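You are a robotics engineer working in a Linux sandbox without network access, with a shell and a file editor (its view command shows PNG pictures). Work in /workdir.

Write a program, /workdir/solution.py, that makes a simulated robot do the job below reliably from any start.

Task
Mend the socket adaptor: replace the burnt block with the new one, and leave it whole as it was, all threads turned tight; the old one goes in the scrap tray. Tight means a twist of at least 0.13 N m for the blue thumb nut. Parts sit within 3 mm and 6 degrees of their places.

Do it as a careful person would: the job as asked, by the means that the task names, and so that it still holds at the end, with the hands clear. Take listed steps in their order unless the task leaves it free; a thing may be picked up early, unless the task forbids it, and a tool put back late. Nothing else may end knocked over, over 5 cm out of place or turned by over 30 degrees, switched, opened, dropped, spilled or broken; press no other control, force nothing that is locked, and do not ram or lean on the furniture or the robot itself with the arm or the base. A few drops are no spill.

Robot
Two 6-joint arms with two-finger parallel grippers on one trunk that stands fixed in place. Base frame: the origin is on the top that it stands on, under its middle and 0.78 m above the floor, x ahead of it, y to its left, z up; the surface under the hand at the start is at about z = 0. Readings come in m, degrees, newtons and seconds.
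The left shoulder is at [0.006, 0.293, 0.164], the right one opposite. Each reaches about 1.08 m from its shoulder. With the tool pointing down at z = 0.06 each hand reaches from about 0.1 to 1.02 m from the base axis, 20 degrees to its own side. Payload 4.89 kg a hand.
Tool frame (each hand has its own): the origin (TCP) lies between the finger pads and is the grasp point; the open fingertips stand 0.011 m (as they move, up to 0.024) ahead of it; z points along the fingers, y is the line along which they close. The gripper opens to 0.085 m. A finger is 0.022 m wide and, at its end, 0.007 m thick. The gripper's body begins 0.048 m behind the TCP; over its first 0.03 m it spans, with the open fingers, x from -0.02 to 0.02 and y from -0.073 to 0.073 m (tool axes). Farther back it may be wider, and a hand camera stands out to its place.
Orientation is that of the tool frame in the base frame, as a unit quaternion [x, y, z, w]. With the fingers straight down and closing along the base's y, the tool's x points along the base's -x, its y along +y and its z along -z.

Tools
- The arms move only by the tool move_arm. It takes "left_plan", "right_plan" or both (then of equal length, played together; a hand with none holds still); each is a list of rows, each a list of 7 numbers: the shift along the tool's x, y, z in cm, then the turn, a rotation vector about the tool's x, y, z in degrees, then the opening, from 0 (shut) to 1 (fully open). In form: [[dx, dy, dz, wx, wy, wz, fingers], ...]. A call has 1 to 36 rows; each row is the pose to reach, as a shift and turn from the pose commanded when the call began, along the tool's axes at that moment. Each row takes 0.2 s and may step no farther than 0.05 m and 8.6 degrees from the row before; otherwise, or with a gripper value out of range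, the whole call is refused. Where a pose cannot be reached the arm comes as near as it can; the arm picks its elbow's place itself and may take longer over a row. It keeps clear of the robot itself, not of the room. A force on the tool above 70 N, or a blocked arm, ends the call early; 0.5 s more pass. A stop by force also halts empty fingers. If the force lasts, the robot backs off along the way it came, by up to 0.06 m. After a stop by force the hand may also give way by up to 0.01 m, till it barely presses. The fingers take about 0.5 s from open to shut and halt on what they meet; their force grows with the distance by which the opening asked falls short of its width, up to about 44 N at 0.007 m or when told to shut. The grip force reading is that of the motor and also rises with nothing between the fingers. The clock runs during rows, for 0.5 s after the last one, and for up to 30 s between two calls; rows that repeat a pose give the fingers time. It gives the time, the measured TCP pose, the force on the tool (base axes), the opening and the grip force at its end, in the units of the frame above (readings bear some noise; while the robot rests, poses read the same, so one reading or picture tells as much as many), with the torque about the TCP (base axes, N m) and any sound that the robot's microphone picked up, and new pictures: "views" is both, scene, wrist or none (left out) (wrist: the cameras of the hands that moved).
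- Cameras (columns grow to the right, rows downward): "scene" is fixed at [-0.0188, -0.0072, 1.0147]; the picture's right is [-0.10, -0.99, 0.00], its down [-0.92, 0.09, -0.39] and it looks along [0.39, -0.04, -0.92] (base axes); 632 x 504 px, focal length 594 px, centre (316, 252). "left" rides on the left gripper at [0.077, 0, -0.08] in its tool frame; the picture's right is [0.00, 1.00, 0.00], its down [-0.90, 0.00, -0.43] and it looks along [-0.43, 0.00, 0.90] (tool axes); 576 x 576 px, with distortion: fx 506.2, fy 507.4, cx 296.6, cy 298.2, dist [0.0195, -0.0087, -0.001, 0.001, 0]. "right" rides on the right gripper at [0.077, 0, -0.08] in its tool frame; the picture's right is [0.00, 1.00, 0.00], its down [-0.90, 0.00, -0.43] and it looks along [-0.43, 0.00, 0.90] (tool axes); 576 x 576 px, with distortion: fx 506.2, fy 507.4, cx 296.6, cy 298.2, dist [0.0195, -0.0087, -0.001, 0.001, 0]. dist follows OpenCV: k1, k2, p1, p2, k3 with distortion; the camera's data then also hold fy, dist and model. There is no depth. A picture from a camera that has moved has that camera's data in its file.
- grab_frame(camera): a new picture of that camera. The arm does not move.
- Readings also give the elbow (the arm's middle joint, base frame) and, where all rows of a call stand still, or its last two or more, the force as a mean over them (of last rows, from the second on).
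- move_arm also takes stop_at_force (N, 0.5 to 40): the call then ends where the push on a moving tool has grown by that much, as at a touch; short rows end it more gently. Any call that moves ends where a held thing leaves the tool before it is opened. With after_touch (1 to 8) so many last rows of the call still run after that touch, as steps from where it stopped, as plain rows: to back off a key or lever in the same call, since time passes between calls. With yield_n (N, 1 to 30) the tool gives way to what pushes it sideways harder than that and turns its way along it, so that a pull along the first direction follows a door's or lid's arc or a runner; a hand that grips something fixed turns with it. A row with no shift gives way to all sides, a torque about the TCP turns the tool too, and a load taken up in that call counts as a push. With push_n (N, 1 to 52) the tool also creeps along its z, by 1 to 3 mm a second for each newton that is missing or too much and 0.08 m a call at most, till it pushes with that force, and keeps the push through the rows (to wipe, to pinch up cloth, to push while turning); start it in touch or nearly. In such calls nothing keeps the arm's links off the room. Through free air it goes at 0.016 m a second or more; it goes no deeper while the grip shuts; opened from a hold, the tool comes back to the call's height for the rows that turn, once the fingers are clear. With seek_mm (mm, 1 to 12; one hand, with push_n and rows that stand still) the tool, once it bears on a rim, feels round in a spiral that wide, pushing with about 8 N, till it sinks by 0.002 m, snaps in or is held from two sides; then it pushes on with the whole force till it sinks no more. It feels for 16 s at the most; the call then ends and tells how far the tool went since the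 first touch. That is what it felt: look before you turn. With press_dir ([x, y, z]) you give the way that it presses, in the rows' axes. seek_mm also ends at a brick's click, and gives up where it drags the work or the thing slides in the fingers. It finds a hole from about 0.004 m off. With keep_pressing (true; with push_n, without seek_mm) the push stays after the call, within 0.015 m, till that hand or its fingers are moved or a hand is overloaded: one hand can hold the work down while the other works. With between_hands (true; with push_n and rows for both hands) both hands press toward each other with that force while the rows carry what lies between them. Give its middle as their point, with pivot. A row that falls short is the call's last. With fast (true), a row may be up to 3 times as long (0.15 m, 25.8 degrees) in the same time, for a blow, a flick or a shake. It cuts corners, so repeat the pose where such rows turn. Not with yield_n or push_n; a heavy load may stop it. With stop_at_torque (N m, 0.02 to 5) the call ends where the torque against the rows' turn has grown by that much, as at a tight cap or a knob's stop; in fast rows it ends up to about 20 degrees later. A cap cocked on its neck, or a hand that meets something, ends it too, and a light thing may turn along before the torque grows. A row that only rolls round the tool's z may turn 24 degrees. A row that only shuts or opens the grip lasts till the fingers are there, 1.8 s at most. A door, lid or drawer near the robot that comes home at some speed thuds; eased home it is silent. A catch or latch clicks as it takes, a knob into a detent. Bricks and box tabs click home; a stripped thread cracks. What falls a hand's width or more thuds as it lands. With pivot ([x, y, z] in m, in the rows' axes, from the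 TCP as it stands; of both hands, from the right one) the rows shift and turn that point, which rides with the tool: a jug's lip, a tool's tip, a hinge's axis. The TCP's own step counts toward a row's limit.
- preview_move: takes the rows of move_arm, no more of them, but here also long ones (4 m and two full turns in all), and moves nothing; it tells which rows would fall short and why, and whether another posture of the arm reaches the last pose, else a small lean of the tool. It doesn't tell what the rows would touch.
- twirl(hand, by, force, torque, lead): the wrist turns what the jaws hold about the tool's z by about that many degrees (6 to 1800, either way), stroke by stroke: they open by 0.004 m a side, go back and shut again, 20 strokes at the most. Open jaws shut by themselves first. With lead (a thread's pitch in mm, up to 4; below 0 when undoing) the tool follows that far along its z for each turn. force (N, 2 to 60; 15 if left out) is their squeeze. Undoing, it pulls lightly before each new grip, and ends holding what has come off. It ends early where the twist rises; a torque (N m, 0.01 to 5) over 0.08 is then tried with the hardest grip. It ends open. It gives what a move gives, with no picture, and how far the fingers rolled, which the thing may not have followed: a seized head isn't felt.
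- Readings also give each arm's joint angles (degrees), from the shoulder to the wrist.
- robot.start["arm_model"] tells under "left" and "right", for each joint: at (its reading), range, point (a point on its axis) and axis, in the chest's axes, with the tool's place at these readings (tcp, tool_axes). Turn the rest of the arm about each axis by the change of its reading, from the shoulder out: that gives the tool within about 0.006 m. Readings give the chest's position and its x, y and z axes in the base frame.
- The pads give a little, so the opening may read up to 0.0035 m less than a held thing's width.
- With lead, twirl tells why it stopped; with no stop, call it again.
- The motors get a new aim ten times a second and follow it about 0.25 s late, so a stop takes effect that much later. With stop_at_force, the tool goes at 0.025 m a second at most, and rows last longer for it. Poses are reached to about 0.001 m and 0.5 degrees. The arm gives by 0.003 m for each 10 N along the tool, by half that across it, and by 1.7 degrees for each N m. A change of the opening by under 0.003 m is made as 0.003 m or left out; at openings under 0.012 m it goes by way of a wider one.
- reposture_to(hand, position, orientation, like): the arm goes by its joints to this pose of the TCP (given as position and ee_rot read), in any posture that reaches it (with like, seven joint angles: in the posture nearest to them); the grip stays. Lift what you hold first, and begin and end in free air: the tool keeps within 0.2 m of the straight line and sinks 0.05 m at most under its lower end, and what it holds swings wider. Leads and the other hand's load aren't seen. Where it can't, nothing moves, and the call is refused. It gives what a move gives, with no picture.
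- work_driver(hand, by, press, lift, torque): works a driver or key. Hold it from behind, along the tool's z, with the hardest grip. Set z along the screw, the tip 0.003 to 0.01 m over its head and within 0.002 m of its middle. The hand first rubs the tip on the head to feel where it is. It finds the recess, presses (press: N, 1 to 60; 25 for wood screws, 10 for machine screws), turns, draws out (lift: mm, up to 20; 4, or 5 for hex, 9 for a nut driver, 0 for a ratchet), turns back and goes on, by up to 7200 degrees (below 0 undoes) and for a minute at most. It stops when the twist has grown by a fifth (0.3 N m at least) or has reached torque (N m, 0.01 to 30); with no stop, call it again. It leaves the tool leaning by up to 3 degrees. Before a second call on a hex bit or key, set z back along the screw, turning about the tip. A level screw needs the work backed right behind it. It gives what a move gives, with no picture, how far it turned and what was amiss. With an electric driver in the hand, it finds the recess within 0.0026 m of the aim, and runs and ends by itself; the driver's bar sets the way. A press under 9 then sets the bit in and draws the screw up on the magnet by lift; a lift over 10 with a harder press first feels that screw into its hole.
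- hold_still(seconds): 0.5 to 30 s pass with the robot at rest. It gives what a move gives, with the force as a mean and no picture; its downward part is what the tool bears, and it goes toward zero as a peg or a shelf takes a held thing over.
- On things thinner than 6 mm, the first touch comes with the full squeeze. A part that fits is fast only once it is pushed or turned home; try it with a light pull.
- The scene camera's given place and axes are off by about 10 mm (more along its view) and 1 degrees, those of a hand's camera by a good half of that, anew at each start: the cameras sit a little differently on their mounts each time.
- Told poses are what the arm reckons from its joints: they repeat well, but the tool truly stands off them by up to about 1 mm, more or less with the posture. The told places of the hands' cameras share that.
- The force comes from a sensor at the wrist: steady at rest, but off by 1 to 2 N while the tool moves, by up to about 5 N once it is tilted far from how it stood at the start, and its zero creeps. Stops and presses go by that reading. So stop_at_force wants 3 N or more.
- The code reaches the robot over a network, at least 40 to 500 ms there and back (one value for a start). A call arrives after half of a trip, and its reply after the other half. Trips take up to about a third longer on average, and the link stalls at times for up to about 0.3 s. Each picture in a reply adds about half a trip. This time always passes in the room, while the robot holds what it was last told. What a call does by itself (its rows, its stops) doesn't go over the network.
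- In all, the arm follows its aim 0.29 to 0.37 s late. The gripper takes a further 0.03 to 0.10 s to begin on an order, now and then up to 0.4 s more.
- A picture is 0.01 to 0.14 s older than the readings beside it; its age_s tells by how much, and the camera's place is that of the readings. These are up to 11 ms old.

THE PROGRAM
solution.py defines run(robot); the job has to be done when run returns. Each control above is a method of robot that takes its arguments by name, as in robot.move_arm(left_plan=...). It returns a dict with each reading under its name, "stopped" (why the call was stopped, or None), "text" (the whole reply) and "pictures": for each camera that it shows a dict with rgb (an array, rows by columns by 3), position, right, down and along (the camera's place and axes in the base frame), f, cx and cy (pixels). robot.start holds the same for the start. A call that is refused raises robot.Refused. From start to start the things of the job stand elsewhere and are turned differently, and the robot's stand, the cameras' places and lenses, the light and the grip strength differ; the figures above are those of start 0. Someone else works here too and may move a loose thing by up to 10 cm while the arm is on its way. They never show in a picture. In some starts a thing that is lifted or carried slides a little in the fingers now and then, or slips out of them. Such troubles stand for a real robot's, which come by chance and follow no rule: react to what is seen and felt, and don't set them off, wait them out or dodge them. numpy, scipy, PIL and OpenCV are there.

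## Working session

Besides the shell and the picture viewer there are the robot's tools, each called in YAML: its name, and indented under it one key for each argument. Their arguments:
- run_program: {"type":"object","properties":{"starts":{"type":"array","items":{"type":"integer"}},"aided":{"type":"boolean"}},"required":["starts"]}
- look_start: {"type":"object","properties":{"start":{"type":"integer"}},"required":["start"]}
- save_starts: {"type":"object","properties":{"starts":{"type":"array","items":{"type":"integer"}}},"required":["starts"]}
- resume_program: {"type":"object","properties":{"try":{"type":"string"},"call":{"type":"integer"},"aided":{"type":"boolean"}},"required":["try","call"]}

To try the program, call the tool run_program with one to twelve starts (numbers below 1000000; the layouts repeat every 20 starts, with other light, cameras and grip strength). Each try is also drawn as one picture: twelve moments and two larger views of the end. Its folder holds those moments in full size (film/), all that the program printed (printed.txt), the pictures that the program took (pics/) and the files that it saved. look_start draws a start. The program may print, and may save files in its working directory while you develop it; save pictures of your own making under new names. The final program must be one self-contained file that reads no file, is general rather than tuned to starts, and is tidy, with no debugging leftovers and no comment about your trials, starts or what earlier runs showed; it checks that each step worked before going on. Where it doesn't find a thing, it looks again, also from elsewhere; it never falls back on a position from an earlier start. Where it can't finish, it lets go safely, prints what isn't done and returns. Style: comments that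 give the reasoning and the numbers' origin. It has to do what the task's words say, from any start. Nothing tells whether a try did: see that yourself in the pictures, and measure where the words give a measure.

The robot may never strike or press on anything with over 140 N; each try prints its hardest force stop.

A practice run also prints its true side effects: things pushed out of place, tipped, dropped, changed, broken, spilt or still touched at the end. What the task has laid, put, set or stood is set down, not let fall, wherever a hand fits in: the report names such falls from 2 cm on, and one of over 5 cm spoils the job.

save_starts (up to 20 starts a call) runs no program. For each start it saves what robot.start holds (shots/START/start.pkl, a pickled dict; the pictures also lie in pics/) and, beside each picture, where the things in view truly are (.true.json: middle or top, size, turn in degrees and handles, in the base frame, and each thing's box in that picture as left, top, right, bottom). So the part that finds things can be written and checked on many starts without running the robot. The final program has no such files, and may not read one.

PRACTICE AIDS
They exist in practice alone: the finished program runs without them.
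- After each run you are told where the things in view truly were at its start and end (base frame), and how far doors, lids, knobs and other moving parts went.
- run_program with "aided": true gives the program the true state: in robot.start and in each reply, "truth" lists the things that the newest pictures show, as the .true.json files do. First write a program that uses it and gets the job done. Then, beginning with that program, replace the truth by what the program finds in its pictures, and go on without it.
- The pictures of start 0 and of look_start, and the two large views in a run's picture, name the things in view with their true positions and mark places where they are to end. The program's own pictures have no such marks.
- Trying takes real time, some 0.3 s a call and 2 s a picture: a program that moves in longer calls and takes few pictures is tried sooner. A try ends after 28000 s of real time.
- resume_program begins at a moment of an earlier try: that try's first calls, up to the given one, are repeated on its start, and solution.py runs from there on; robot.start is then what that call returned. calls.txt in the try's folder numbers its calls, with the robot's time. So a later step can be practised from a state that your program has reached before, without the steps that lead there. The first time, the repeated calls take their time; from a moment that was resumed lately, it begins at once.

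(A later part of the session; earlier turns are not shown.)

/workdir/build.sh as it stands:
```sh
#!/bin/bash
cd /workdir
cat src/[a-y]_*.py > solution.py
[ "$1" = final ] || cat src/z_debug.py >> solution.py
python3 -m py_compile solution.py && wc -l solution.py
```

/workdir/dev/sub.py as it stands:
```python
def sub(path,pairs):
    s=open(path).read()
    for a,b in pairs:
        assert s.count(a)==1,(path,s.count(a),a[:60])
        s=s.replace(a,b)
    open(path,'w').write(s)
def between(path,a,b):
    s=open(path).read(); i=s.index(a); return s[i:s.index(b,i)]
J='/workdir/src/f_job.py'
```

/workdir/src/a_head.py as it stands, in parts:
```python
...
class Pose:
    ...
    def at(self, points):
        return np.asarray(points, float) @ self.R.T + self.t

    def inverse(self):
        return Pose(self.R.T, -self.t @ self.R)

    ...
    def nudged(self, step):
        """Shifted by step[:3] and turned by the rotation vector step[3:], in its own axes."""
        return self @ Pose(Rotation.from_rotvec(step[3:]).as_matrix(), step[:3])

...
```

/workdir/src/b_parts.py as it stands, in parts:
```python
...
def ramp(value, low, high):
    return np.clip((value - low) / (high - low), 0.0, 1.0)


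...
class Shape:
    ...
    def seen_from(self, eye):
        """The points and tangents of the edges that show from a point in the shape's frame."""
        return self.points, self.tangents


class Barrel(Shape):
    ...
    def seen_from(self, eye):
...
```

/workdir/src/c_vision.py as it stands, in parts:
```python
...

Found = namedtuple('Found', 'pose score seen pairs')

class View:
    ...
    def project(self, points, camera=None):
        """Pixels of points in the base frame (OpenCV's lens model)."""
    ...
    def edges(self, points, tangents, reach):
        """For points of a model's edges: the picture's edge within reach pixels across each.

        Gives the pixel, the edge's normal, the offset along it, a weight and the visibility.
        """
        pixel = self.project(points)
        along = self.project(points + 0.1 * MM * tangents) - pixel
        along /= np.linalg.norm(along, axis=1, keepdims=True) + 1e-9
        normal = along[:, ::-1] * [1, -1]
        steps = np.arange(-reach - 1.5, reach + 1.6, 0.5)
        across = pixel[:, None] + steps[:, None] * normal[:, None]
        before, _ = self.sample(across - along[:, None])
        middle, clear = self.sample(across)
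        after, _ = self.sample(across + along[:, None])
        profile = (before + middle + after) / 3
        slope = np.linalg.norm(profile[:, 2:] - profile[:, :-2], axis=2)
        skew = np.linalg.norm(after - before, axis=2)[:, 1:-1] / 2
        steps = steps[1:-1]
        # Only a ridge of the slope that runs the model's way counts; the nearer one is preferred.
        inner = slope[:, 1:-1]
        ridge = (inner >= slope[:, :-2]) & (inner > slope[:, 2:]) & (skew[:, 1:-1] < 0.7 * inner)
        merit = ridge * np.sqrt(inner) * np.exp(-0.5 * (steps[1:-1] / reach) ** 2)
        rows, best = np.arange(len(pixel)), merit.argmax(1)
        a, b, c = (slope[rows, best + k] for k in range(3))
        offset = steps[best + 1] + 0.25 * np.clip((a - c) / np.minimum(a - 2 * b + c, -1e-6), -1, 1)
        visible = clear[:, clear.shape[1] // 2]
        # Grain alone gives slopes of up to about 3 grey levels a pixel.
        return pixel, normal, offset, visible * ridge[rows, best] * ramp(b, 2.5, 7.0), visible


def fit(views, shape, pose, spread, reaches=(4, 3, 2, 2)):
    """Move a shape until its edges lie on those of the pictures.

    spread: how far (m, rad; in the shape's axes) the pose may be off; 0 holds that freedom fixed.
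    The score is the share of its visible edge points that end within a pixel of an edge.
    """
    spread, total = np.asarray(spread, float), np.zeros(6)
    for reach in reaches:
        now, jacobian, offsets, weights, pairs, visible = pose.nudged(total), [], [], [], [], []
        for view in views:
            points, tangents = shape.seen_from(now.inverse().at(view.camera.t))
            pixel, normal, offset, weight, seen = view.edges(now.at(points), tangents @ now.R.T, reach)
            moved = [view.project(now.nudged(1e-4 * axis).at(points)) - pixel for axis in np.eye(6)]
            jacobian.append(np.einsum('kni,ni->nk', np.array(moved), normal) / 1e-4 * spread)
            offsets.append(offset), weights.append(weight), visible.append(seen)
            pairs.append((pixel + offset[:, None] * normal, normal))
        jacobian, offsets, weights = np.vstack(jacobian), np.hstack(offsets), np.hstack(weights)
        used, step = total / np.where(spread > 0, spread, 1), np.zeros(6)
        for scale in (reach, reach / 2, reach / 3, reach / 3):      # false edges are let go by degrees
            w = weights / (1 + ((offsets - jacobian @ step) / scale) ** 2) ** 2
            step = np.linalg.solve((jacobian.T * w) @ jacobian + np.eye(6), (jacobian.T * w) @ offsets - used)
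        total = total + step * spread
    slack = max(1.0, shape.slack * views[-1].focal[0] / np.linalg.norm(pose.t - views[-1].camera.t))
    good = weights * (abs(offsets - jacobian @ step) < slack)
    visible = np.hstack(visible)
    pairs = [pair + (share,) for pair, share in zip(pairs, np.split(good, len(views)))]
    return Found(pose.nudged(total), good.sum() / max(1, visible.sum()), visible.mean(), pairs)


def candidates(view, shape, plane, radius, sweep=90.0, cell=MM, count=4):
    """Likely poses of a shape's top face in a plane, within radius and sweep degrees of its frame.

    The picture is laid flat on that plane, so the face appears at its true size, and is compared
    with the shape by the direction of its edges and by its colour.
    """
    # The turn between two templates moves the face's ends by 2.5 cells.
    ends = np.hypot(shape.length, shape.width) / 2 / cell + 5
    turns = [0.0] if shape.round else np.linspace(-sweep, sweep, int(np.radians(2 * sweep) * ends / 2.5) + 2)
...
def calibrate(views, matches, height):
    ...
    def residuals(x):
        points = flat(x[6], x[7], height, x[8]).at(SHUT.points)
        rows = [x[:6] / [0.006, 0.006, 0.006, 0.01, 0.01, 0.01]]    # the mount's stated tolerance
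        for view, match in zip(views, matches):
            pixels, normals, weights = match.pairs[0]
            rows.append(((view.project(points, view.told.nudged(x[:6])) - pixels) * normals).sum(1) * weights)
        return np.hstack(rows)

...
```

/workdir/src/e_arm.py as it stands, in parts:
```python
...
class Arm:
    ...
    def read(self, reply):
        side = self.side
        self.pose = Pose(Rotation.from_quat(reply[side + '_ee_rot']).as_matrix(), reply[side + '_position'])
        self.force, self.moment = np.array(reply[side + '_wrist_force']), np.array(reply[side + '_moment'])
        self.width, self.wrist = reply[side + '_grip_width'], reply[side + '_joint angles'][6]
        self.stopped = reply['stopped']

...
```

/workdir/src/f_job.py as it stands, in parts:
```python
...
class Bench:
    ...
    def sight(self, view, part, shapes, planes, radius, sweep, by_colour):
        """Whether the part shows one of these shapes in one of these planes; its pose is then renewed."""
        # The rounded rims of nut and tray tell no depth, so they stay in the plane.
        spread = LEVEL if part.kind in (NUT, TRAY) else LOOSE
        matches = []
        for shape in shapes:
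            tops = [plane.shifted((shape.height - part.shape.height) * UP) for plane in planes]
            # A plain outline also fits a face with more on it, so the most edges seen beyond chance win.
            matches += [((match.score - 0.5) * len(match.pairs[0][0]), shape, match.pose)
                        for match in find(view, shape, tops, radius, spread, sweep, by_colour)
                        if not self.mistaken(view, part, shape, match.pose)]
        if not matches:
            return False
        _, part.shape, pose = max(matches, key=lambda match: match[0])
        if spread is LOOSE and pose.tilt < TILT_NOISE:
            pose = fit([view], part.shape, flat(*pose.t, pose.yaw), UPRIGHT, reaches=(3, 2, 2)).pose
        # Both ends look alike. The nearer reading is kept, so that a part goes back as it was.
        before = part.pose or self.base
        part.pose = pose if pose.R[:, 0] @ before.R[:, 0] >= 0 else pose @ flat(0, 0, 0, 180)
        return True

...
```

```bash
cd /workdir && cp -r src dev/src_v3 && python3 - <<'E'
exec(open('/workdir/dev/sub.py').read())
sub('src/c_vision.py',[
('''        Gives the pixel, the edge's normal, the offset along it, a weight and the visibility.
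''','''        Gives the pixel, the edge's normal, the offset along it, a weight, the visibility, and the
        way along the normal (-1 to 1) in which an overexposed side would have pushed the edge.
'''),
('''        # Grain alone gives slopes of up to about 3 grey levels a pixel.
        return pixel, normal, offset, visible * ridge[rows, best] * ramp(b, 2.5, 7.0), visible
''','''        glare = [ramp(profile[rows, np.clip(best + 2 + k, 0, profile.shape[1] - 1)].max(1), 225.0, 250.0) for k in (-4, 4)]
        # Grain alone gives slopes of up to about 3 grey levels a pixel.
        return pixel, normal, offset, visible * ridge[rows, best] * ramp(b, 2.5, 7.0), visible, glare[0] - glare[1]
'''),
(between('src/c_vision.py','    spread, total = np.asarray(spread','def candidates'),
'''    spread, total = np.asarray(spread, float), np.zeros(6)
    for reach in reaches:
        now, found = pose.nudged(total), []
        for view in views:
            points, tangents = shape.seen_from(now.inverse().at(view.camera.t))
            pixel, normal, offset, weight, seen, glare = view.edges(now.at(points), tangents @ now.R.T, reach)
            moved = [view.project(now.nudged(1e-4 * axis).at(points)) - pixel for axis in np.eye(6)]
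            # The seventh unknown is how far, about a pixel, overexposed faces spill over their edges.
            jacobian = np.column_stack([np.einsum('kni,ni->nk', np.array(moved), normal) / 1e-4 * spread, BLOOM * glare])
            found.append((pixel, normal, offset, weight, seen, jacobian))
        pixels, normals, offsets, weights, visible, jacobian = map(np.concatenate, zip(*found))
        used, step = np.r_[total / np.where(spread > 0, spread, 1), 0], np.zeros(7)
        for scale in (reach, reach / 2, reach / 3, reach / 3):      # false edges are let go by degrees
            w = weights / (1 + ((offsets - jacobian @ step) / scale) ** 2) ** 2
            step = np.linalg.solve((jacobian.T * w) @ jacobian + np.eye(7), (jacobian.T * w) @ offsets - used)
        total = total + step[:6] * spread
    slack = max(1.0, shape.slack * views[-1].focal[0] / np.linalg.norm(pose.t - views[-1].camera.t))
    good = weights * (abs(offsets - jacobian @ step) < slack)
    pixels = pixels + (offsets - jacobian[:, 6] * step[6])[:, None] * normals
    return Found(pose.nudged(total), good.sum() / max(1, visible.sum()), visible.mean(), pixels, normals, good)


'''),
("'pose score seen pairs')","'pose score seen pixels normals weights')\nBLOOM=0.5"),
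('''            pixels, normals, weights = match.pairs[0]
            rows.append(((view.project(points, view.told.nudged(x[:6])) - pixels) * normals).sum(1) * weights)
''','''            errors = view.project(points, view.told.nudged(x[:6])) - match.pixels
            rows.append((errors * match.normals).sum(1) * match.weights)
'''),
])
sub(J,[('len(match.pairs[0][0])','len(match.pixels)')])
E
./build.sh final; cd dev/v; python3 evalfit.py
```

```text
1524 solution.py
('burnt block', 'close') 40 score [0.89, 0.91, 0.95] dz [-0.76, -0.44, 0.2, 0.75, 0.85] tilt [0.35, 0.76, 0.91] pitch [0.84] xy [0.49, 1.1] ('/015_start34', 139)
('burnt block', 'far') 43 score [0.95, 0.97, 0.99] dz [-1.32, -0.78, 0.02, 0.94, 1.27] tilt [1.22, 2.49, 2.98] pitch [1.52] xy [0.95, 1.59] ('026_start173', 177)
('burnt block', 'mid') 80 score [0.64, 0.91, 0.96] dz [-1.6, -1.22, 2.12, 3.71, 8.32] tilt [1.74, 2.59, 3.57] pitch [3.53] xy [0.89, 2.21] ('025_start143', 151)
('cover', 'close') 109 score [0.84, 0.89, 0.92] dz [-0.36, -0.21, 0.02, 0.25, 0.47] tilt [0.17, 0.34, 0.43] pitch [0.26] xy [0.55, 1.04] ('026_start164', 115)
('cover', 'far') 22 score [0.99, 0.99, 0.99] dz [-0.14, 0.22, 0.97, 1.32, 1.52] tilt [0.64, 0.94, 1.14] pitch [0.42] xy [0.89, 1.19] ('026_start173', 185)
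('cover', 'mid') 290 score [0.75, 0.81, 0.98] dz [-0.43, -0.24, 0.06, 0.41, 0.76] tilt [0.18, 0.39, 0.8] pitch [0.42] xy [0.59, 1.07] ('026_start173', 387)
('guard plate', 'close') 90 score [0.63, 0.95, 0.99] dz [-0.23, -0.09, 0.13, 0.41, 0.7] tilt [0.19, 0.4, 1.25] pitch [1.25] xy [0.52, 1.07] ('026_start173', 326)
('guard plate', 'far') 19 score [0.83, 0.98, 1.0] dz [-5.0, -2.55, -1.57, -1.04, -0.63] tilt [3.36, 4.04, 4.04] pitch [1.35] xy [1.94, 2.35] ('026_start160', 203)
('guard plate', 'mid') 175 score [0.97, 0.98, 1.0] dz [-1.82, -1.15, -0.0, 0.66, 1.11] tilt [0.32, 0.83, 1.2] pitch [0.79] xy [0.52, 1.19] ('/015_start34', 184)
('new block', 'close') 77 score [0.87, 0.9, 0.95] dz [-0.36, -0.27, 0.07, 0.31, 0.36] tilt [0.21, 0.59, 0.97] pitch [0.29] xy [0.41, 0.98] ('019_start104', 326)
('new block', 'far') 39 score [0.74, 0.75, 0.78] dz [-2.11, -1.39, 1.16, 3.21, 4.01] tilt [1.59, 3.05, 3.96] pitch [1.96] xy [0.76, 3.08] ('019_start102', 128)
('new block', 'mid') 177 score [0.51, 0.83, 0.99] dz [-1.41, -0.52, 0.07, 2.05, 4.45] tilt [0.6, 1.76, 2.48] pitch [2.45] xy [0.5, 1.18] ('019_start102', 331)
```

```bash
cd /workdir && ls && wc -l src/* && cat build.sh && cat src/a_head.py src/b_parts.py
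```

```text
__pycache__
build.sh
dev
pics
runs
shots
solution.py
src
start0
   81 src/a_head.py
  175 src/b_parts.py
  196 src/c_vision.py
   59 src/d_hand.py
  149 src/e_arm.py
  864 src/f_job.py
   70 src/z_debug.py
 1594 total
#!/bin/bash
cd /workdir
cat src/[a-y]_*.py > solution.py
[ "$1" = final ] || cat src/z_debug.py >> solution.py
python3 -m py_compile solution.py && wc -l solution.py
"""Mend the socket adaptor with the right arm.

The leaflet gives the order of the parts: base, block, red guard plate, cover, two thumb nuts.
"""
from collections import namedtuple
from contextlib import suppress
from functools import partial
from itertools import chain, product

import cv2
import numpy as np
from scipy.optimize import least_squares
from scipy.spatial.transform import Rotation

MM = 0.001
UP = np.array([0.0, 0.0, 1.0])


class Trouble(Exception):
    """A step could not be done, even after trying again."""


# ---------------------------------------------------------------------------------------------
# Poses
# ---------------------------------------------------------------------------------------------

def turn(degrees, axis=UP):
    """Rotation matrix for a turn about an axis."""
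    return Rotation.from_rotvec(np.radians(degrees) * np.asarray(axis, float)).as_matrix()


def wrap(degrees, period=360.0):
    """The angle brought into -period/2 .. period/2."""
    return (degrees + period / 2) % period - period / 2


def ring(radius, count):
    """Level offsets: none at all, then count of them evenly round a circle."""
    return [np.zeros(3)] + [turn(360 * k / count) @ [radius, 0, 0] for k in range(count)]


class Pose:
    """A frame: its axes (the columns of R) and its origin t."""

    def __init__(self, R, t):
        self.R, self.t = np.asarray(R, float), np.asarray(t, float)

    def __matmul__(self, other):
        return Pose(self.R @ other.R, self.at(other.t))

    def at(self, points):
        return np.asarray(points, float) @ self.R.T + self.t

    def inverse(self):
        return Pose(self.R.T, -self.t @ self.R)

    def shifted(self, by):
        return Pose(self.R, self.t + by)

    def nudged(self, step):
        """Shifted by step[:3] and turned by the rotation vector step[3:], in its own axes."""
        return self @ Pose(Rotation.from_rotvec(step[3:]).as_matrix(), step[:3])

    @property
    def yaw(self):
        return np.degrees(np.arctan2(-self.R[0, 1], self.R[1, 1]))

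    @property
    def tilt(self):
        return np.degrees(np.arccos(min(1.0, abs(self.R[2, 2]))))


def flat(x, y, z, yaw=0.0):
    """The pose of something that lies level."""
    return Pose(turn(yaw), [x, y, z])


def down(point, yaw):
    """The tool pointing down; at yaw 0 the fingers close along y and the camera is at -x."""
    return Pose(turn(yaw) @ np.diag([-1.0, 1.0, -1.0]), point)


# ---------------------------------------------------------------------------------------------
# The parts. Each is known by the edges of its top face; its frame lies in the middle of that
# face, with x along its length. All sizes are the parts' own, in mm.
# ---------------------------------------------------------------------------------------------

def arc(x, y, radius, z=0.0, start=0.0, sweep=2 * np.pi, step=1.0):
    """Rows of (point, tangent) along an arc, one every step mm."""
    count = max(2, int(round(radius * sweep / step)))
    a = start + sweep * (np.arange(count) + 0.5) / count
    return np.column_stack([x + radius * np.cos(a), y + radius * np.sin(a), z + 0 * a,
                            -np.sin(a), np.cos(a), 0 * a])


def line(a, b, step=2.0):
    """Rows of (point, tangent) along a straight edge."""
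    a, b = np.array(a, float), np.array(b, float)
    length = np.linalg.norm(b - a)
    count = max(1, int(round(length / step)))
    share = (np.arange(count)[:, None] + 0.5) / count
    return np.hstack([a + share * (b - a), np.tile((b - a) / length, (count, 1))])


def outline(length, width, corner, z=0.0):
    """Rows of (point, tangent) round a rectangle with rounded corners."""
    a, b = length / 2 - corner, width / 2 - corner
    rows = []
    for s in (1, -1):
        rows += [line((-a, s * width / 2, z), (a, s * width / 2, z)),
                 line((s * length / 2, -b, z), (s * length / 2, b, z))]
    for k, (sx, sy) in enumerate(((1, 1), (-1, 1), (-1, -1), (1, -1))):
        rows.append(arc(sx * a, sy * b, corner, z, k * np.pi / 2, np.pi / 2, step=2.0))
    return np.vstack(rows)


def holes(places, radius, z=0.0, step=1.0):
    """Round edges on the part's middle line, in pairs about its centre."""
    return np.vstack([arc(s * x, 0, radius, z, step=step) for x in places for s in (1, -1)])


def flank(length):
    """The edges of a wall of the cover that faces up. It is 33 mm high and curves down at both ends."""
    a = length / 2 - 6
    path = [(s * (a + 6 * np.sin(t)), 6 * np.cos(t) - 6) for s in (-1, 1) for t in np.radians([0, 30, 60])[::s]]
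    return ([line((x0, y, z0), (x1, y, z1)) for (x0, z0), (x1, z1) in zip(path, path[1:]) for y in (16.5, -16.5)]
            + [line((x, -16.5, z), (x, 16.5, z)) for x, z in (path[0], path[-1])])


def ramp(value, low, high):
    return np.clip((value - low) / (high - low), 0.0, 1.0)


def excess(rgb, channel):
    """How far one colour stands out over the others; the 60 keeps dark grain from counting."""
    others = np.delete(rgb, channel, axis=-1)
    rival = others[..., 0] if channel == 2 else others.max(-1)
    return (rgb[..., channel] - rival) / (rgb.sum(-1) + 60.0)


# How much a pixel looks like each part, 0 to 1. The ramps run from the most that the wooden board
# or the dark table gives to the least that the part gives under glare.
def is_blue(rgb):
    return ramp(excess(rgb, 2), 0.08, 0.16)


def is_red(rgb):
    return ramp(excess(rgb, 0), 0.12, 0.22)


def is_green(rgb):
    return ramp(excess(rgb, 1), 0.01, 0.06)


def is_pale(rgb):
    return ramp(rgb.min(-1) / (rgb.max(-1) + 1.0), 0.55, 0.70) * ramp(rgb.max(-1), 100.0, 135.0)


def is_charred(rgb):
    return ramp(-rgb.max(-1), -130.0, -95.0) * (1.0 - is_green(rgb)) * (1.0 - is_blue(rgb))


def is_wood(rgb):
    return ramp((rgb[..., :2].min(-1) - rgb[..., 2]) / (rgb.sum(-1) + 60.0), 0.02, 0.05)


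class Shape:
    """What a part looks like from above.

    depth: how far down its sides the fingertips go. least, slack: the share of its edges that has to
    be seen, and how far off they may be. turned: if it has fallen over, what a quarter turn brings up.
    """

    def __init__(self, name, size, colour, edges, depth=0.0, least=0.6, slack=0.0, turned=None):
        rows = np.vstack(edges)
        self.name, self.colour, self.depth, self.turned = name, colour, depth * MM, turned
        self.least, self.slack = least, slack * MM
        self.length, self.width, self.height = np.array(size) * MM
        self.round = size[0] == size[1]
        self.points, self.tangents = rows[:, :3] * MM, rows[:, 3:]
        self.box = np.array([[-0.5, -0.5, -1], [0.5, 0.5, 0]]) * size * MM
        x, y = np.meshgrid(np.linspace(*self.box[:, 0], 9), np.linspace(*self.box[:, 1], 5))
        self.underside = np.column_stack([x.ravel(), y.ravel(), np.full(x.size, -self.height)])

    def face(self, x, y):
        """Which of these points of the top plane belong to the face."""
        if self.round:
            return np.hypot(x, y) < self.width / 2
        return (abs(x) < self.length / 2) & (abs(y) < self.width / 2)

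    def seen_from(self, eye):
        """The points and tangents of the edges that show from a point in the shape's frame."""
        return self.points, self.tangents


class Barrel(Shape):
    """A round part on its side, with its axis along y. Its given edges are those of the end in view."""

    def seen_from(self, eye):
        radius, half = self.height / 2 / MM, self.width / 2 / MM
        sight = eye + self.height / 2 * UP
        toward = np.arctan2(sight[2], sight[0])
        # Drawn standing up: the two flanks and the visible half of the far end's bevelled rim.
        rows = [line((x, y, -1), (x, y, 1 - 2 * half), step=0.7)
                for x, y in np.outer((radius, -radius), (-np.sin(toward), np.cos(toward)))]
        rows = np.vstack(rows + [arc(0, 0, radius - 0.3, 0.3 - 2 * half, toward - np.pi / 2, np.pi)])
        lay = np.array([[1, 0, 0], [0, 0, 1], [0, np.copysign(1, sight[1]), 0]])
        points = (np.vstack([self.points, rows[:, :3] * MM]) + half * MM * UP) @ lay - radius * MM * UP
        tangents = np.vstack([self.tangents, rows[:, 3:]]) @ lay
        # Moved along the line of sight into the top plane, the edges look the same.
        points, tangents = (v - np.outer(v[:, 2], sight / sight[2]) for v in (points, tangents))
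        return points, tangents / np.linalg.norm(tangents, axis=1, keepdims=True)


PINS = (12.5, 31.5)     # where the plugs' pins go through cover, plate and block
COVER_EDGES = [outline(135, 58, 6), holes([22], 18.5, step=2.0), holes(PINS, 2.5, z=-10)]
# A bevelled edge shows in the middle of its bevel, 0.3 mm under the face.
BLOCK_EDGES = [outline(73.8, 21.8, 2, z=-0.3), holes([22], 3.2, z=-0.25)]
CONTACTS = [holes(PINS, 2.4, z=0.1, step=1.3), holes(PINS, 4.55, z=0.1, step=2.5)]

SHUT = Shape('adaptor', (135, 58, 33), is_pale, COVER_EDGES)
COVER = Shape('cover', (135, 58, 33), is_pale, COVER_EDGES + [holes([56], 3.2)], depth=20)
PLATE = Shape('guard plate', (98, 32, 8), is_red, [outline(98, 32, 3), holes(PINS + (43,), 2.7)], depth=6.8)
NEW = Shape('new block', (74, 22, 22), is_pale, BLOCK_EDGES + CONTACTS, depth=14)
BURNT = Shape('burnt block', (74, 22, 22), is_charred, BLOCK_EDGES, depth=14)
NUT = Shape('thumb nut', (19, 19, 12), is_blue, [arc(0, 0, 8.8), arc(0, 0, 2.7, step=0.6)], depth=9.8, least=0.5, slack=0.8)
BASE = Shape('base', (135, 58, 13), None, [outline(135, 58, 6), outline(129, 52, 0.1)])
# A stud's chamfered tip and its two flanks, as seen from the side that x points to.
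STUD_TIP = Shape('stud', (5, 5, 11), None, [arc(0, 0, 1.5, step=0.5), arc(0, 0, 2.5, -1, np.pi / 2, np.pi, 0.5)]
                 + [line((0, y, -1.5), (0, y, -9.5), step=0.8) for y in (2.5, -2.5)])
# The tray's rim is rounded and the board's edges are long and partly hidden, so fewer points match.
TRAY = Shape('scrap tray', (130, 90, 28), is_green, [outline(130, 90, 10)], least=0.35)
BOARD = Shape('board', (400, 320, 9), is_wood, [outline(400, 320, 0.1)], least=0.35)

# A part that has been dropped may show another face. On a side or an end, its top looks along y.
COVER_END = Shape('cover', (58, 33, 135), is_pale, flank(58), depth=20, turned=COVER)
COVER_SIDE = Shape('cover', (135, 33, 58), is_pale, flank(135), depth=20, least=0.75, turned=COVER_END)
COVER_BACK = Shape('cover', (135, 58, 33), is_pale, [outline(135, 58, 6), outline(129, 52, 3), holes(PINS, 2.5, z=-20.7)],
                   depth=20, turned=COVER_END)
NEW_SIDE = Shape('new block', (74, 22, 22), is_pale, [outline(73.8, 21.8, 0.5, z=-0.3)], depth=14, least=0.8, turned=NEW)
NEW_BACK = Shape('new block', (74, 22, 22), is_pale, BLOCK_EDGES, depth=14, least=0.8, turned=NEW_SIDE)
NUT_SIDE = Barrel('thumb nut', (19, 12, 19), is_blue, [arc(0, 0, 9.2, -0.3), arc(0, 0, 2.7)],
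                  depth=14, least=0.55, slack=0.6, turned=NUT)
NUT_BACK = Shape('thumb nut', (19, 19, 12), is_blue, [arc(0, 0, 8.8), arc(0, 0, 3.85, step=0.6), arc(0, 0, 2.7, -1.1, step=0.6)],
                 depth=9.8, least=0.8, slack=0.8, turned=NUT_SIDE)
FALLEN = {COVER: [COVER_BACK, COVER_SIDE], NEW: [NEW_BACK, NEW_SIDE], NUT: [NUT_BACK, NUT_SIDE]}

# Heights above the rim of the base.
TOP = {NEW: 12 * MM, BURNT: 12 * MM, PLATE: 20 * MM, COVER: 33 * MM, NUT: 45 * MM}    # each part seated
STUD_TOP, CRADLE_TOP, BOARD_TOP = 44 * MM, -7 * MM, -54 * MM
STUD = 56 * MM                      # from the middle of the base to either threaded stud
CRADLE = (158 * MM, 82 * MM)        # length and width of the stand that the base lies in
SOCKET, WELL = 22 * MM, 10 * MM     # from the middle of the cover to either socket, and their depth
TRAY_FLOOR = 4 * MM                 # above what the tray stands on
PITCH, THREAD = 0.8 * MM, 5 * MM    # a nut runs 5 mm on its thread; above that the stud is plain
```

```bash
cd /workdir && cat src/c_vision.py
```

```text
# ---------------------------------------------------------------------------------------------
# Seeing
# ---------------------------------------------------------------------------------------------

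Found = namedtuple('Found', 'pose score seen pixels normals weights')
BLOOM=0.5


class View:
    """One picture, with its camera's place corrected by the mount's measured offset."""

    def __init__(self, picture, mount=np.zeros(6), hidden=()):
        u, _, v = np.linalg.svd(np.column_stack([picture['right'], picture['down'], picture['along']]))
        self.told = Pose(u @ v, picture['position'])
        self.camera = self.told.nudged(mount)
        self.focal = np.array([picture['f'], picture.get('fy') or picture['f']])
        self.centre = np.array([picture['cx'], picture['cy']])
        self.dist = np.zeros(5) if picture.get('dist') is None else np.array(picture['dist'], float)
        self.rgb = cv2.GaussianBlur(picture['rgb'].astype(np.float32), (0, 0), 0.8)   # against grain
        self.clear = np.zeros(self.rgb.shape[:2], np.uint8)
        self.clear[3:-3, 3:-3] = 1
        for corners in hidden:
            hull = cv2.convexHull(np.round(self.project(corners)).astype(np.int32))
            cv2.fillConvexPoly(self.clear, hull, 0)

    def project(self, points, camera=None):
        """Pixels of points in the base frame (OpenCV's lens model)."""
        q = (camera or self.camera).inverse().at(points)
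        depth = np.maximum(q[..., 2], MM)
        x, y = q[..., 0] / depth, q[..., 1] / depth
        k1, k2, p1, p2, k3 = self.dist
        r2 = np.minimum(x * x + y * y, 1.5)     # the polynomial folds back far outside the picture
        k = 1 + r2 * (k1 + r2 * (k2 + r2 * k3))
        return np.stack([x * k + 2 * p1 * x * y + p2 * (r2 + 2 * x * x),
                         y * k + p1 * (r2 + 2 * y * y) + 2 * p2 * x * y], -1) * self.focal + self.centre

    def sample(self, pixels):
        """Colours at a 2-d array of pixels, and whether each of them is in clear view."""
        u, v = np.clip(pixels, -9, 9999).astype(np.float32).transpose(2, 0, 1)
        return (cv2.remap(self.rgb, u, v, cv2.INTER_LINEAR, borderMode=cv2.BORDER_REPLICATE),
                cv2.remap(self.clear, u, v, cv2.INTER_NEAREST) > 0)

    def edges(self, points, tangents, reach):
        """For points of a model's edges: the picture's edge within reach pixels across each.

        Gives the pixel, the edge's normal, the offset along it, a weight, the visibility, and the
        way along the normal (-1 to 1) in which an overexposed side would have pushed the edge.
        """
        pixel = self.project(points)
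        along = self.project(points + 0.1 * MM * tangents) - pixel
        along /= np.linalg.norm(along, axis=1, keepdims=True) + 1e-9
        normal = along[:, ::-1] * [1, -1]
        steps = np.arange(-reach - 1.5, reach + 1.6, 0.5)
        across = pixel[:, None] + steps[:, None] * normal[:, None]
        before, _ = self.sample(across - along[:, None])
        middle, clear = self.sample(across)
        after, _ = self.sample(across + along[:, None])
        profile = (before + middle + after) / 3
        slope = np.linalg.norm(profile[:, 2:] - profile[:, :-2], axis=2)
        skew = np.linalg.norm(after - before, axis=2)[:, 1:-1] / 2
        steps = steps[1:-1]
        # Only a ridge of the slope that runs the model's way counts; the nearer one is preferred.
        inner = slope[:, 1:-1]
        ridge = (inner >= slope[:, :-2]) & (inner > slope[:, 2:]) & (skew[:, 1:-1] < 0.7 * inner)
        merit = ridge * np.sqrt(inner) * np.exp(-0.5 * (steps[1:-1] / reach) ** 2)
        rows, best = np.arange(len(pixel)), merit.argmax(1)
        a, b, c = (slope[rows, best + k] for k in range(3))
        offset = steps[best + 1] + 0.25 * np.clip((a - c) / np.minimum(a - 2 * b + c, -1e-6), -1, 1)
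        visible = clear[:, clear.shape[1] // 2]
        glare = [ramp(profile[rows, np.clip(best + 2 + k, 0, profile.shape[1] - 1)].max(1), 225.0, 250.0) for k in (-4, 4)]
        # Grain alone gives slopes of up to about 3 grey levels a pixel.
        return pixel, normal, offset, visible * ridge[rows, best] * ramp(b, 2.5, 7.0), visible, glare[0] - glare[1]


def fit(views, shape, pose, spread, reaches=(4, 3, 2, 2)):
    """Move a shape until its edges lie on those of the pictures.

    spread: how far (m, rad; in the shape's axes) the pose may be off; 0 holds that freedom fixed.
    The score is the share of its visible edge points that end within a pixel of an edge.
    """
    spread, total = np.asarray(spread, float), np.zeros(6)
    for reach in reaches:
        now, found = pose.nudged(total), []
        for view in views:
            points, tangents = shape.seen_from(now.inverse().at(view.camera.t))
            pixel, normal, offset, weight, seen, glare = view.edges(now.at(points), tangents @ now.R.T, reach)
            moved = [view.project(now.nudged(1e-4 * axis).at(points)) - pixel for axis in np.eye(6)]
            # The seventh unknown is how far, about a pixel, overexposed faces spill over their edges.
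            jacobian = np.column_stack([np.einsum('kni,ni->nk', np.array(moved), normal) / 1e-4 * spread, BLOOM * glare])
            found.append((pixel, normal, offset, weight, seen, jacobian))
        pixels, normals, offsets, weights, visible, jacobian = map(np.concatenate, zip(*found))
        used, step = np.r_[total / np.where(spread > 0, spread, 1), 0], np.zeros(7)
        for scale in (reach, reach / 2, reach / 3, reach / 3):      # false edges are let go by degrees
            w = weights / (1 + ((offsets - jacobian @ step) / scale) ** 2) ** 2
            step = np.linalg.solve((jacobian.T * w) @ jacobian + np.eye(7), (jacobian.T * w) @ offsets - used)
        total = total + step[:6] * spread
    slack = max(1.0, shape.slack * views[-1].focal[0] / np.linalg.norm(pose.t - views[-1].camera.t))
    good = weights * (abs(offsets - jacobian @ step) < slack)
    pixels = pixels + (offsets - jacobian[:, 6] * step[6])[:, None] * normals
    return Found(pose.nudged(total), good.sum() / max(1, visible.sum()), visible.mean(), pixels, normals, good)


def candidates(view, shape, plane, radius, sweep=90.0, cell=MM, count=4):
    """Likely poses of a shape's top face in a plane, within radius and sweep degrees of its frame.

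    The picture is laid flat on that plane, so the face appears at its true size, and is compared
    with the shape by the direction of its edges and by its colour.
    """
    # The turn between two templates moves the face's ends by 2.5 cells.
    ends = np.hypot(shape.length, shape.width) / 2 / cell + 5
    turns = [0.0] if shape.round else np.linspace(-sweep, sweep, int(np.radians(2 * sweep) * ends / 2.5) + 2)
    drawings = [shape.seen_from(plane.inverse().at(view.camera.t) @ turn(angle)) for angle in turns]
    half = int(max(np.hypot(*points.T[:2]).max() for points, _ in drawings) / cell) + 6
    reach = int(radius / cell) + 1
    x, y = np.meshgrid(*2 * [np.arange(-half - reach, half + reach + 1) * cell])
    rgb, clear = view.sample(view.project(plane.at(np.stack([x, y, 0 * x], -1))))
    gx, gy = (cv2.Sobel(rgb, cv2.CV_32F, *order) / 8 for order in ((1, 0), (0, 1)))
    xx, yy, xy = (gx * gx).sum(2), (gy * gy).sum(2), (gx * gy).sum(2)
    strength = xx + yy + 6.0 ** 2       # edges of under 6 grey levels a cell fade out
    picture = np.dstack([(yy - xx) / strength, -2 * xy / strength, shape.colour(rgb) if shape.colour else 0 * xx])
    picture = (picture * clear[..., None]).astype(np.float32)

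    x, y = np.meshgrid(*2 * [np.arange(-half, half + 1) * cell])
    best = np.full((2 * reach + 1,) * 2, -9.0, np.float32)
    best_turn = np.zeros_like(best)
    for angle, (points, tangents) in zip(turns, drawings):
        R, on_top = turn(angle), points[:, 2] > -MM
        column, row = np.round(points[on_top] @ R.T / cell + half).astype(int).T[:2]
        tx, ty = (tangents[on_top] @ R.T).T[:2]
        template = np.zeros(x.shape + (3,), np.float32)
        np.add.at(template, (row, column), np.column_stack([tx * tx - ty * ty, 2 * tx * ty, 0 * tx]) / len(tx))
        if shape.colour:
            inside = shape.face(R[0, 0] * x + R[1, 0] * y, R[0, 1] * x + R[1, 1] * y).astype(np.uint8)
            around = cv2.dilate(inside, np.ones((9, 9), np.uint8)) - inside
            template[..., 2] = 0.5 * inside / inside.sum() - 0.2 * around / around.sum()
        match = cv2.matchTemplate(picture, cv2.GaussianBlur(template, (0, 0), 0.6), cv2.TM_CCORR)
        best_turn[match > best] = angle
        best = np.maximum(best, match)
    poses = []
    while len(poses) < count and best.max() > 0.2:
        row, column = np.unravel_index(best.argmax(), best.shape)
        poses.append(plane @ flat((column - reach) * cell, (row - reach) * cell, 0, best_turn[row, column]))
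        cv2.circle(best, (int(column), int(row)), max(3, int(0.4 * shape.width / cell)), -9.0, -1)
    return poses


def coloured(view, shape, pose):
    """How much of the visible face has the shape's colour."""
    x, y = np.meshgrid(np.linspace(-0.45, 0.45, 21) * shape.length, np.linspace(-0.45, 0.45, 11) * shape.width)
    rgb, clear = view.sample(view.project(pose.at(np.stack([x, y, 0 * x], -1))))
    clear &= shape.face(x, y)
    return float(shape.colour(rgb)[clear].mean()) if clear.any() else 0.0


def find(view, shape, planes, radius, spread, sweep=90.0, by_colour=True):
    """Every match of a shape within radius of the planes' origins, the best first."""
    # Close to where it is expected, a shape is known by one end of it.
    matches, in_view = [], 0.5 if radius > 15 * MM else 0.25
    for plane in planes:
        # A cell is about two pixels, and fine enough for the shape's smallest features.
        cell = max(2 * np.linalg.norm(plane.t - view.camera.t) / view.focal[0], shape.length / 170)
        cell = min(cell, shape.width / 16)
        for start in candidates(view, shape, plane, radius, sweep, cell):
            if isinstance(shape, Barrel):       # its outline changes across the picture
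                start = next(iter(candidates(view, shape, start, shape.length, 90.0, cell, count=1)), start)
            found = fit([view], shape, start, spread)
            if (found.score >= shape.least and found.seen >= in_view
                    and not (by_colour and shape.colour and coloured(view, shape, found.pose) < 0.35)):
                matches.append(found)
    return sorted(matches, key=lambda found: -found.score)


def calibrate(views, matches, height):
    """The camera's offset on its mount and the cover's pose, from views of it from all sides.

    An error of the mount turns with the wrist while the cover stays put, which tells them apart.
    """
    def residuals(x):
        points = flat(x[6], x[7], height, x[8]).at(SHUT.points)
        rows = [x[:6] / [0.006, 0.006, 0.006, 0.01, 0.01, 0.01]]    # the mount's stated tolerance
        for view, match in zip(views, matches):
            errors = view.project(points, view.told.nudged(x[:6])) - match.pixels
            rows.append((errors * match.normals).sum(1) * match.weights)
        return np.hstack(rows)

    first = matches[0].pose
    best = least_squares(residuals, [0, 0, 0, 0, 0, 0, first.t[0], first.t[1], first.yaw], loss='soft_l1',
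                         x_scale=[MM] * 3 + [0.005] * 3 + [MM, MM, 0.5])
    return best.x[:6], flat(best.x[6], best.x[7], height, best.x[8]), np.sqrt(np.mean(best.fun ** 2))


def triangulate(rays):
    """The point nearest to several lines, each given by two of its points."""
    across = [np.eye(3) - np.outer(b - a, b - a) / ((b - a) @ (b - a)) for a, b in rays]
    return np.linalg.solve(sum(across), sum(m @ a for m, (a, _) in zip(across, rays)))
```

```bash
cd /workdir && cat src/d_hand.py src/e_arm.py
```

```text
# ---------------------------------------------------------------------------------------------
# The gripper's outline, for the pictures and for keeping clear of things
# ---------------------------------------------------------------------------------------------

FULL = 85 * MM      # the widest opening


def tip(opening):
    """How far the fingertips stand ahead of the TCP; they swing forward as they close."""
    return np.interp(opening, np.array([19, 32, 58, 76, 85]) * MM, np.array([23.7, 23, 18.6, 13.5, 11]) * MM)


def fingers(opening):
    """Boxes (two opposite corners, tool frame) round pad, finger and knuckle on either side."""
    a, end = opening / 2 / MM, tip(opening) / MM
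    return [np.array([[-x, s * (a + inner), end - low], [x, s * (a + outer), end - high]]) * MM
            for s in (1, -1)
            for x, inner, outer, low, high in ((11, 0, 7.5, 0, 38), (11, 6, 16, 10, 45), (20, 2, 33, 42, 70))]


def corners(box):
    return np.array([[box[i, 0], box[j, 1], box[k, 2]] for i in (0, 1) for j in (0, 1) for k in (0, 1)])


def hand_points(opening, flanks=False):
    """Points on the undersides of fingers, body and camera, in the tool frame.

    With flanks, also on those sides of them and of the wrist that come low when the hand leans.
    """
    knuckles = 58 + 0.18 * opening / MM     # the body spans 73 mm a side with the fingers open
    body = [[[-20, -knuckles, -48], [20, knuckles, -75]], [[-40, -74, -75], [40, 74, -99]],
            [[40, -30, -55], [108, 30, -99]]] + flanks * [[[-50, -50, -99], [50, 50, -300]]]
    points = []
    for box in fingers(opening) + list(np.array(body) * MM):
        x, y, z = np.meshgrid(*(np.linspace(a, b, int(abs(b - a) / (8 * MM)) + 2) for a, b in box.T))
        outside = (z == box[0, 2]) | (flanks & np.isin(x, box[:, 0]))
        points.append(np.column_stack([x[outside], y[outside], z[outside]]))
    return np.vstack(points)


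Obstacle = namedtuple('Obstacle', 'top length width')      # a box that reaches down from its top's frame


def walls(top, length, width, thickness):
    """The four walls of an open box."""
    return ([Obstacle(top @ flat(0, s * (width - thickness) / 2, 0), length, thickness) for s in (1, -1)]
            + [Obstacle(top @ flat(s * (length - thickness) / 2, 0, 0), thickness, width) for s in (1, -1)])


def clearance(points, obstacles):
    """The least gap between sets of points (the last axis but one) and the obstacles."""
    gap = np.ones(points.shape[:-2])
    for top, length, width in obstacles:
        q = top.inverse().at(points)
        beside = np.maximum(abs(q[..., 0]) - length / 2, abs(q[..., 1]) - width / 2)
        gap = np.minimum(gap, np.maximum(beside, q[..., 2]).min(-1))
    return gap


# ---------------------------------------------------------------------------------------------
# Moving
# ---------------------------------------------------------------------------------------------

class Slipped(Exception):
    """What the fingers held has left them."""


def lean_between(start, goal, roll):
    """What is left of the turn from start to goal after a roll about the upright, as a rotation vector."""
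    return Rotation.from_matrix((turn(roll) @ start.R).T @ goal.R).as_rotvec()


def path(start, goal, roll, count):
    """Poses in even steps along the straight way from start to goal."""
    lean = lean_between(start, goal, roll)
    return [Pose(turn(roll * s) @ start.R @ Rotation.from_rotvec(lean * s).as_matrix(), start.t + s * (goal.t - start.t))
            for s in np.arange(1, count + 1) / count]


class Arm:
    """One arm, moved to poses in the base frame."""

    WRIST = 169.0       # the last joint is used up to here; its range is 175 degrees either way

    def __init__(self, robot, side):
        self.robot, self.side = robot, side
        self.foot = np.array(robot.start['chest position']) + robot.start['arm_model'][side]['point'][0]
        self.read(robot.start)
        self.opening = self.width
        self.held_width = None
        # Rows count from the pose last commanded, which is not told. It is tracked in aim.
        self.aim, self.readings = self.pose, 1

    def read(self, reply):
        side = self.side
        self.pose = Pose(Rotation.from_quat(reply[side + '_ee_rot']).as_matrix(), reply[side + '_position'])
        self.force, self.moment = np.array(reply[side + '_wrist_force']), np.array(reply[side + '_moment'])
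        self.width, self.wrist = reply[side + '_grip_width'], reply[side + '_joint angles'][6]
        self.stopped = reply['stopped']

    def plan(self, steps):
        """Steps of (pose, opening) in the robot's own form."""
        rows, turned = [], np.zeros(3)
        for pose, opening in steps:
            shift = self.aim.inverse() @ pose
            # Past half a turn the rotation vector goes on growing, so that the way round stays plain.
            short = Rotation.from_matrix(shift.R).as_rotvec(degrees=True)
            long = short * (1 - 360 / (np.linalg.norm(short) + 1e-9))
            turned = long if np.linalg.norm(long - turned) < np.linalg.norm(short - turned) else short
            rows.append([*(shift.t * 100).tolist(), *turned.tolist(), float(np.clip(opening / FULL, 0, 1))])
        return {self.side + '_plan': rows}

    def play(self, steps, free=False, **options):
        """Run steps of (pose, opening). free: the hand ends without touching anything fixed."""
        self.read(self.robot.move_arm(**self.plan(steps), **options))
        self.aim, self.opening = steps[-1]
        if self.stopped or 'push_n' in options:
            self.aim, self.readings = self.pose, 1
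        elif free:
            # The joints stick and slip by half a millimetre, so the readings are averaged.
            self.readings = min(self.readings + 1, 5)
            error = self.aim.inverse() @ self.pose
            self.aim = self.aim.nudged(np.r_[error.t, Rotation.from_matrix(error.R).as_rotvec()] / self.readings)
        if self.held_width and self.opening == 0 and self.width < self.held_width - 4 * MM:
            self.held_width = None
            raise Slipped()

    def swing(self, point):
        """The shoulder's angle with the wrist over this point; the wrist lies 0.134 m left of the arm's plane."""
        x, y, _ = point - self.foot
        return np.degrees(np.arctan2(y, x) - np.arcsin(min(1.0, 0.134 / np.hypot(x, y))))

    def wrist_joints(self, tool):
        """Where the three joints of the wrist are with the tool at this pose (lengths from the arm's model)."""
        last = tool.at([0, 0, -0.242])
        left = turn(self.swing(last)) @ [0, 1, 0]
        back = np.cross(left, tool.R[:, 2])
        middle = last + 0.1 * back / np.linalg.norm(back)
        return np.array([middle - 0.127 * left, middle, last])

    def wrist_at(self, goal, roll):
        """The wrist's angle after rolling to goal; the shoulder's swing adds to it."""
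        return self.wrist + wrap(self.swing(goal.t) - self.swing(self.aim.t)) - roll

    def roll_to(self, goal):
        """The way round to goal's yaw that keeps the wrist within its range."""
        roll = wrap(goal.yaw - self.aim.yaw)
        return min((roll, roll - np.copysign(360, roll)),
                   key=lambda way: max(abs(self.wrist_at(goal, way)), self.WRIST))

    def can_turn_to(self, goal):
        return abs(self.wrist_at(goal, self.roll_to(goal))) < self.WRIST - 4

    def can_reach(self, goal, *further):
        """Whether the arm gets there, and on, with its wrist in range and without meeting the robot itself."""
        poses = path(self.aim, goal, self.roll_to(goal), 3)
        for pose in further:
            poses += path(poses[-1], pose, 0.0, 5)
        plan = self.plan([(pose, self.opening) for pose in poses])
        return self.can_turn_to(goal) and 'fall short' not in self.robot.preview_move(**plan)['text']

    def move(self, goal, opening=None, roll=None, step=35 * MM, rate=23.0, rest=1, **options):
        """Go straight to goal, by at most step and rate degrees of roll a row. Tells whether it was stopped."""
        opening = self.opening if opening is None else opening
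        roll = self.roll_to(goal) if roll is None else roll
        start = self.aim
        distance, leaning = np.linalg.norm(goal.t - start.t), np.degrees(np.linalg.norm(lean_between(start, goal, roll)))
        if distance > 0.2 * MM * abs(roll) / rate or leaning > 1 or start.tilt > 1:
            rate = min(rate, 8.0)       # only a pure roll may exceed 8.6 degrees a row
        count = int(max(distance / step, (abs(roll) + leaning) / rate)) + 1
        steps = [(pose, opening) for pose in path(start, goal, roll, count)]
        steps += steps[-1:] * rest
        for first in range(0, len(steps), 36):
            self.play(steps[first:first + 36], **options)
            if self.stopped:
                return True
        return False

    def go(self, goal, opening=None, **options):
        """A move through free air, which has to arrive."""
        if self.move(goal, opening, free=True, **options):
            raise Trouble('the arm was stopped on its way: %s' % self.stopped)
        if np.linalg.norm(self.pose.t - goal.t) > 6 * MM:
            raise Trouble('the arm cannot reach %s' % np.round(goal.t, 3))

    def feel(self, goal, force=4.0):
        """Go to goal slowly and stop at a touch. Tells whether there was one."""
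        return self.move(goal, step=5 * MM, rest=0, stop_at_force=force)

    def grip(self, opening):
        if opening > 0:
            self.held_width = None
        self.play([(self.aim, opening)])

    def roll(self, degrees, rise=0.0, **options):
        """Turn about the upright tool's axis, anticlockwise from above, and rise evenly."""
        goal = down(self.aim.t + rise * UP, self.aim.yaw + degrees)
        return self.move(goal, roll=degrees, rest=0, **options)

    def unwind(self):
        """Roll to the middle of the wrist's range: a lean can be previewed only after a roll of modest size."""
        self.roll(self.wrist, free=True)

    def rest(self):
        """A reading at rest, where the force sensor is steady."""
        self.read(self.robot.hold_still(seconds=0.5))
```

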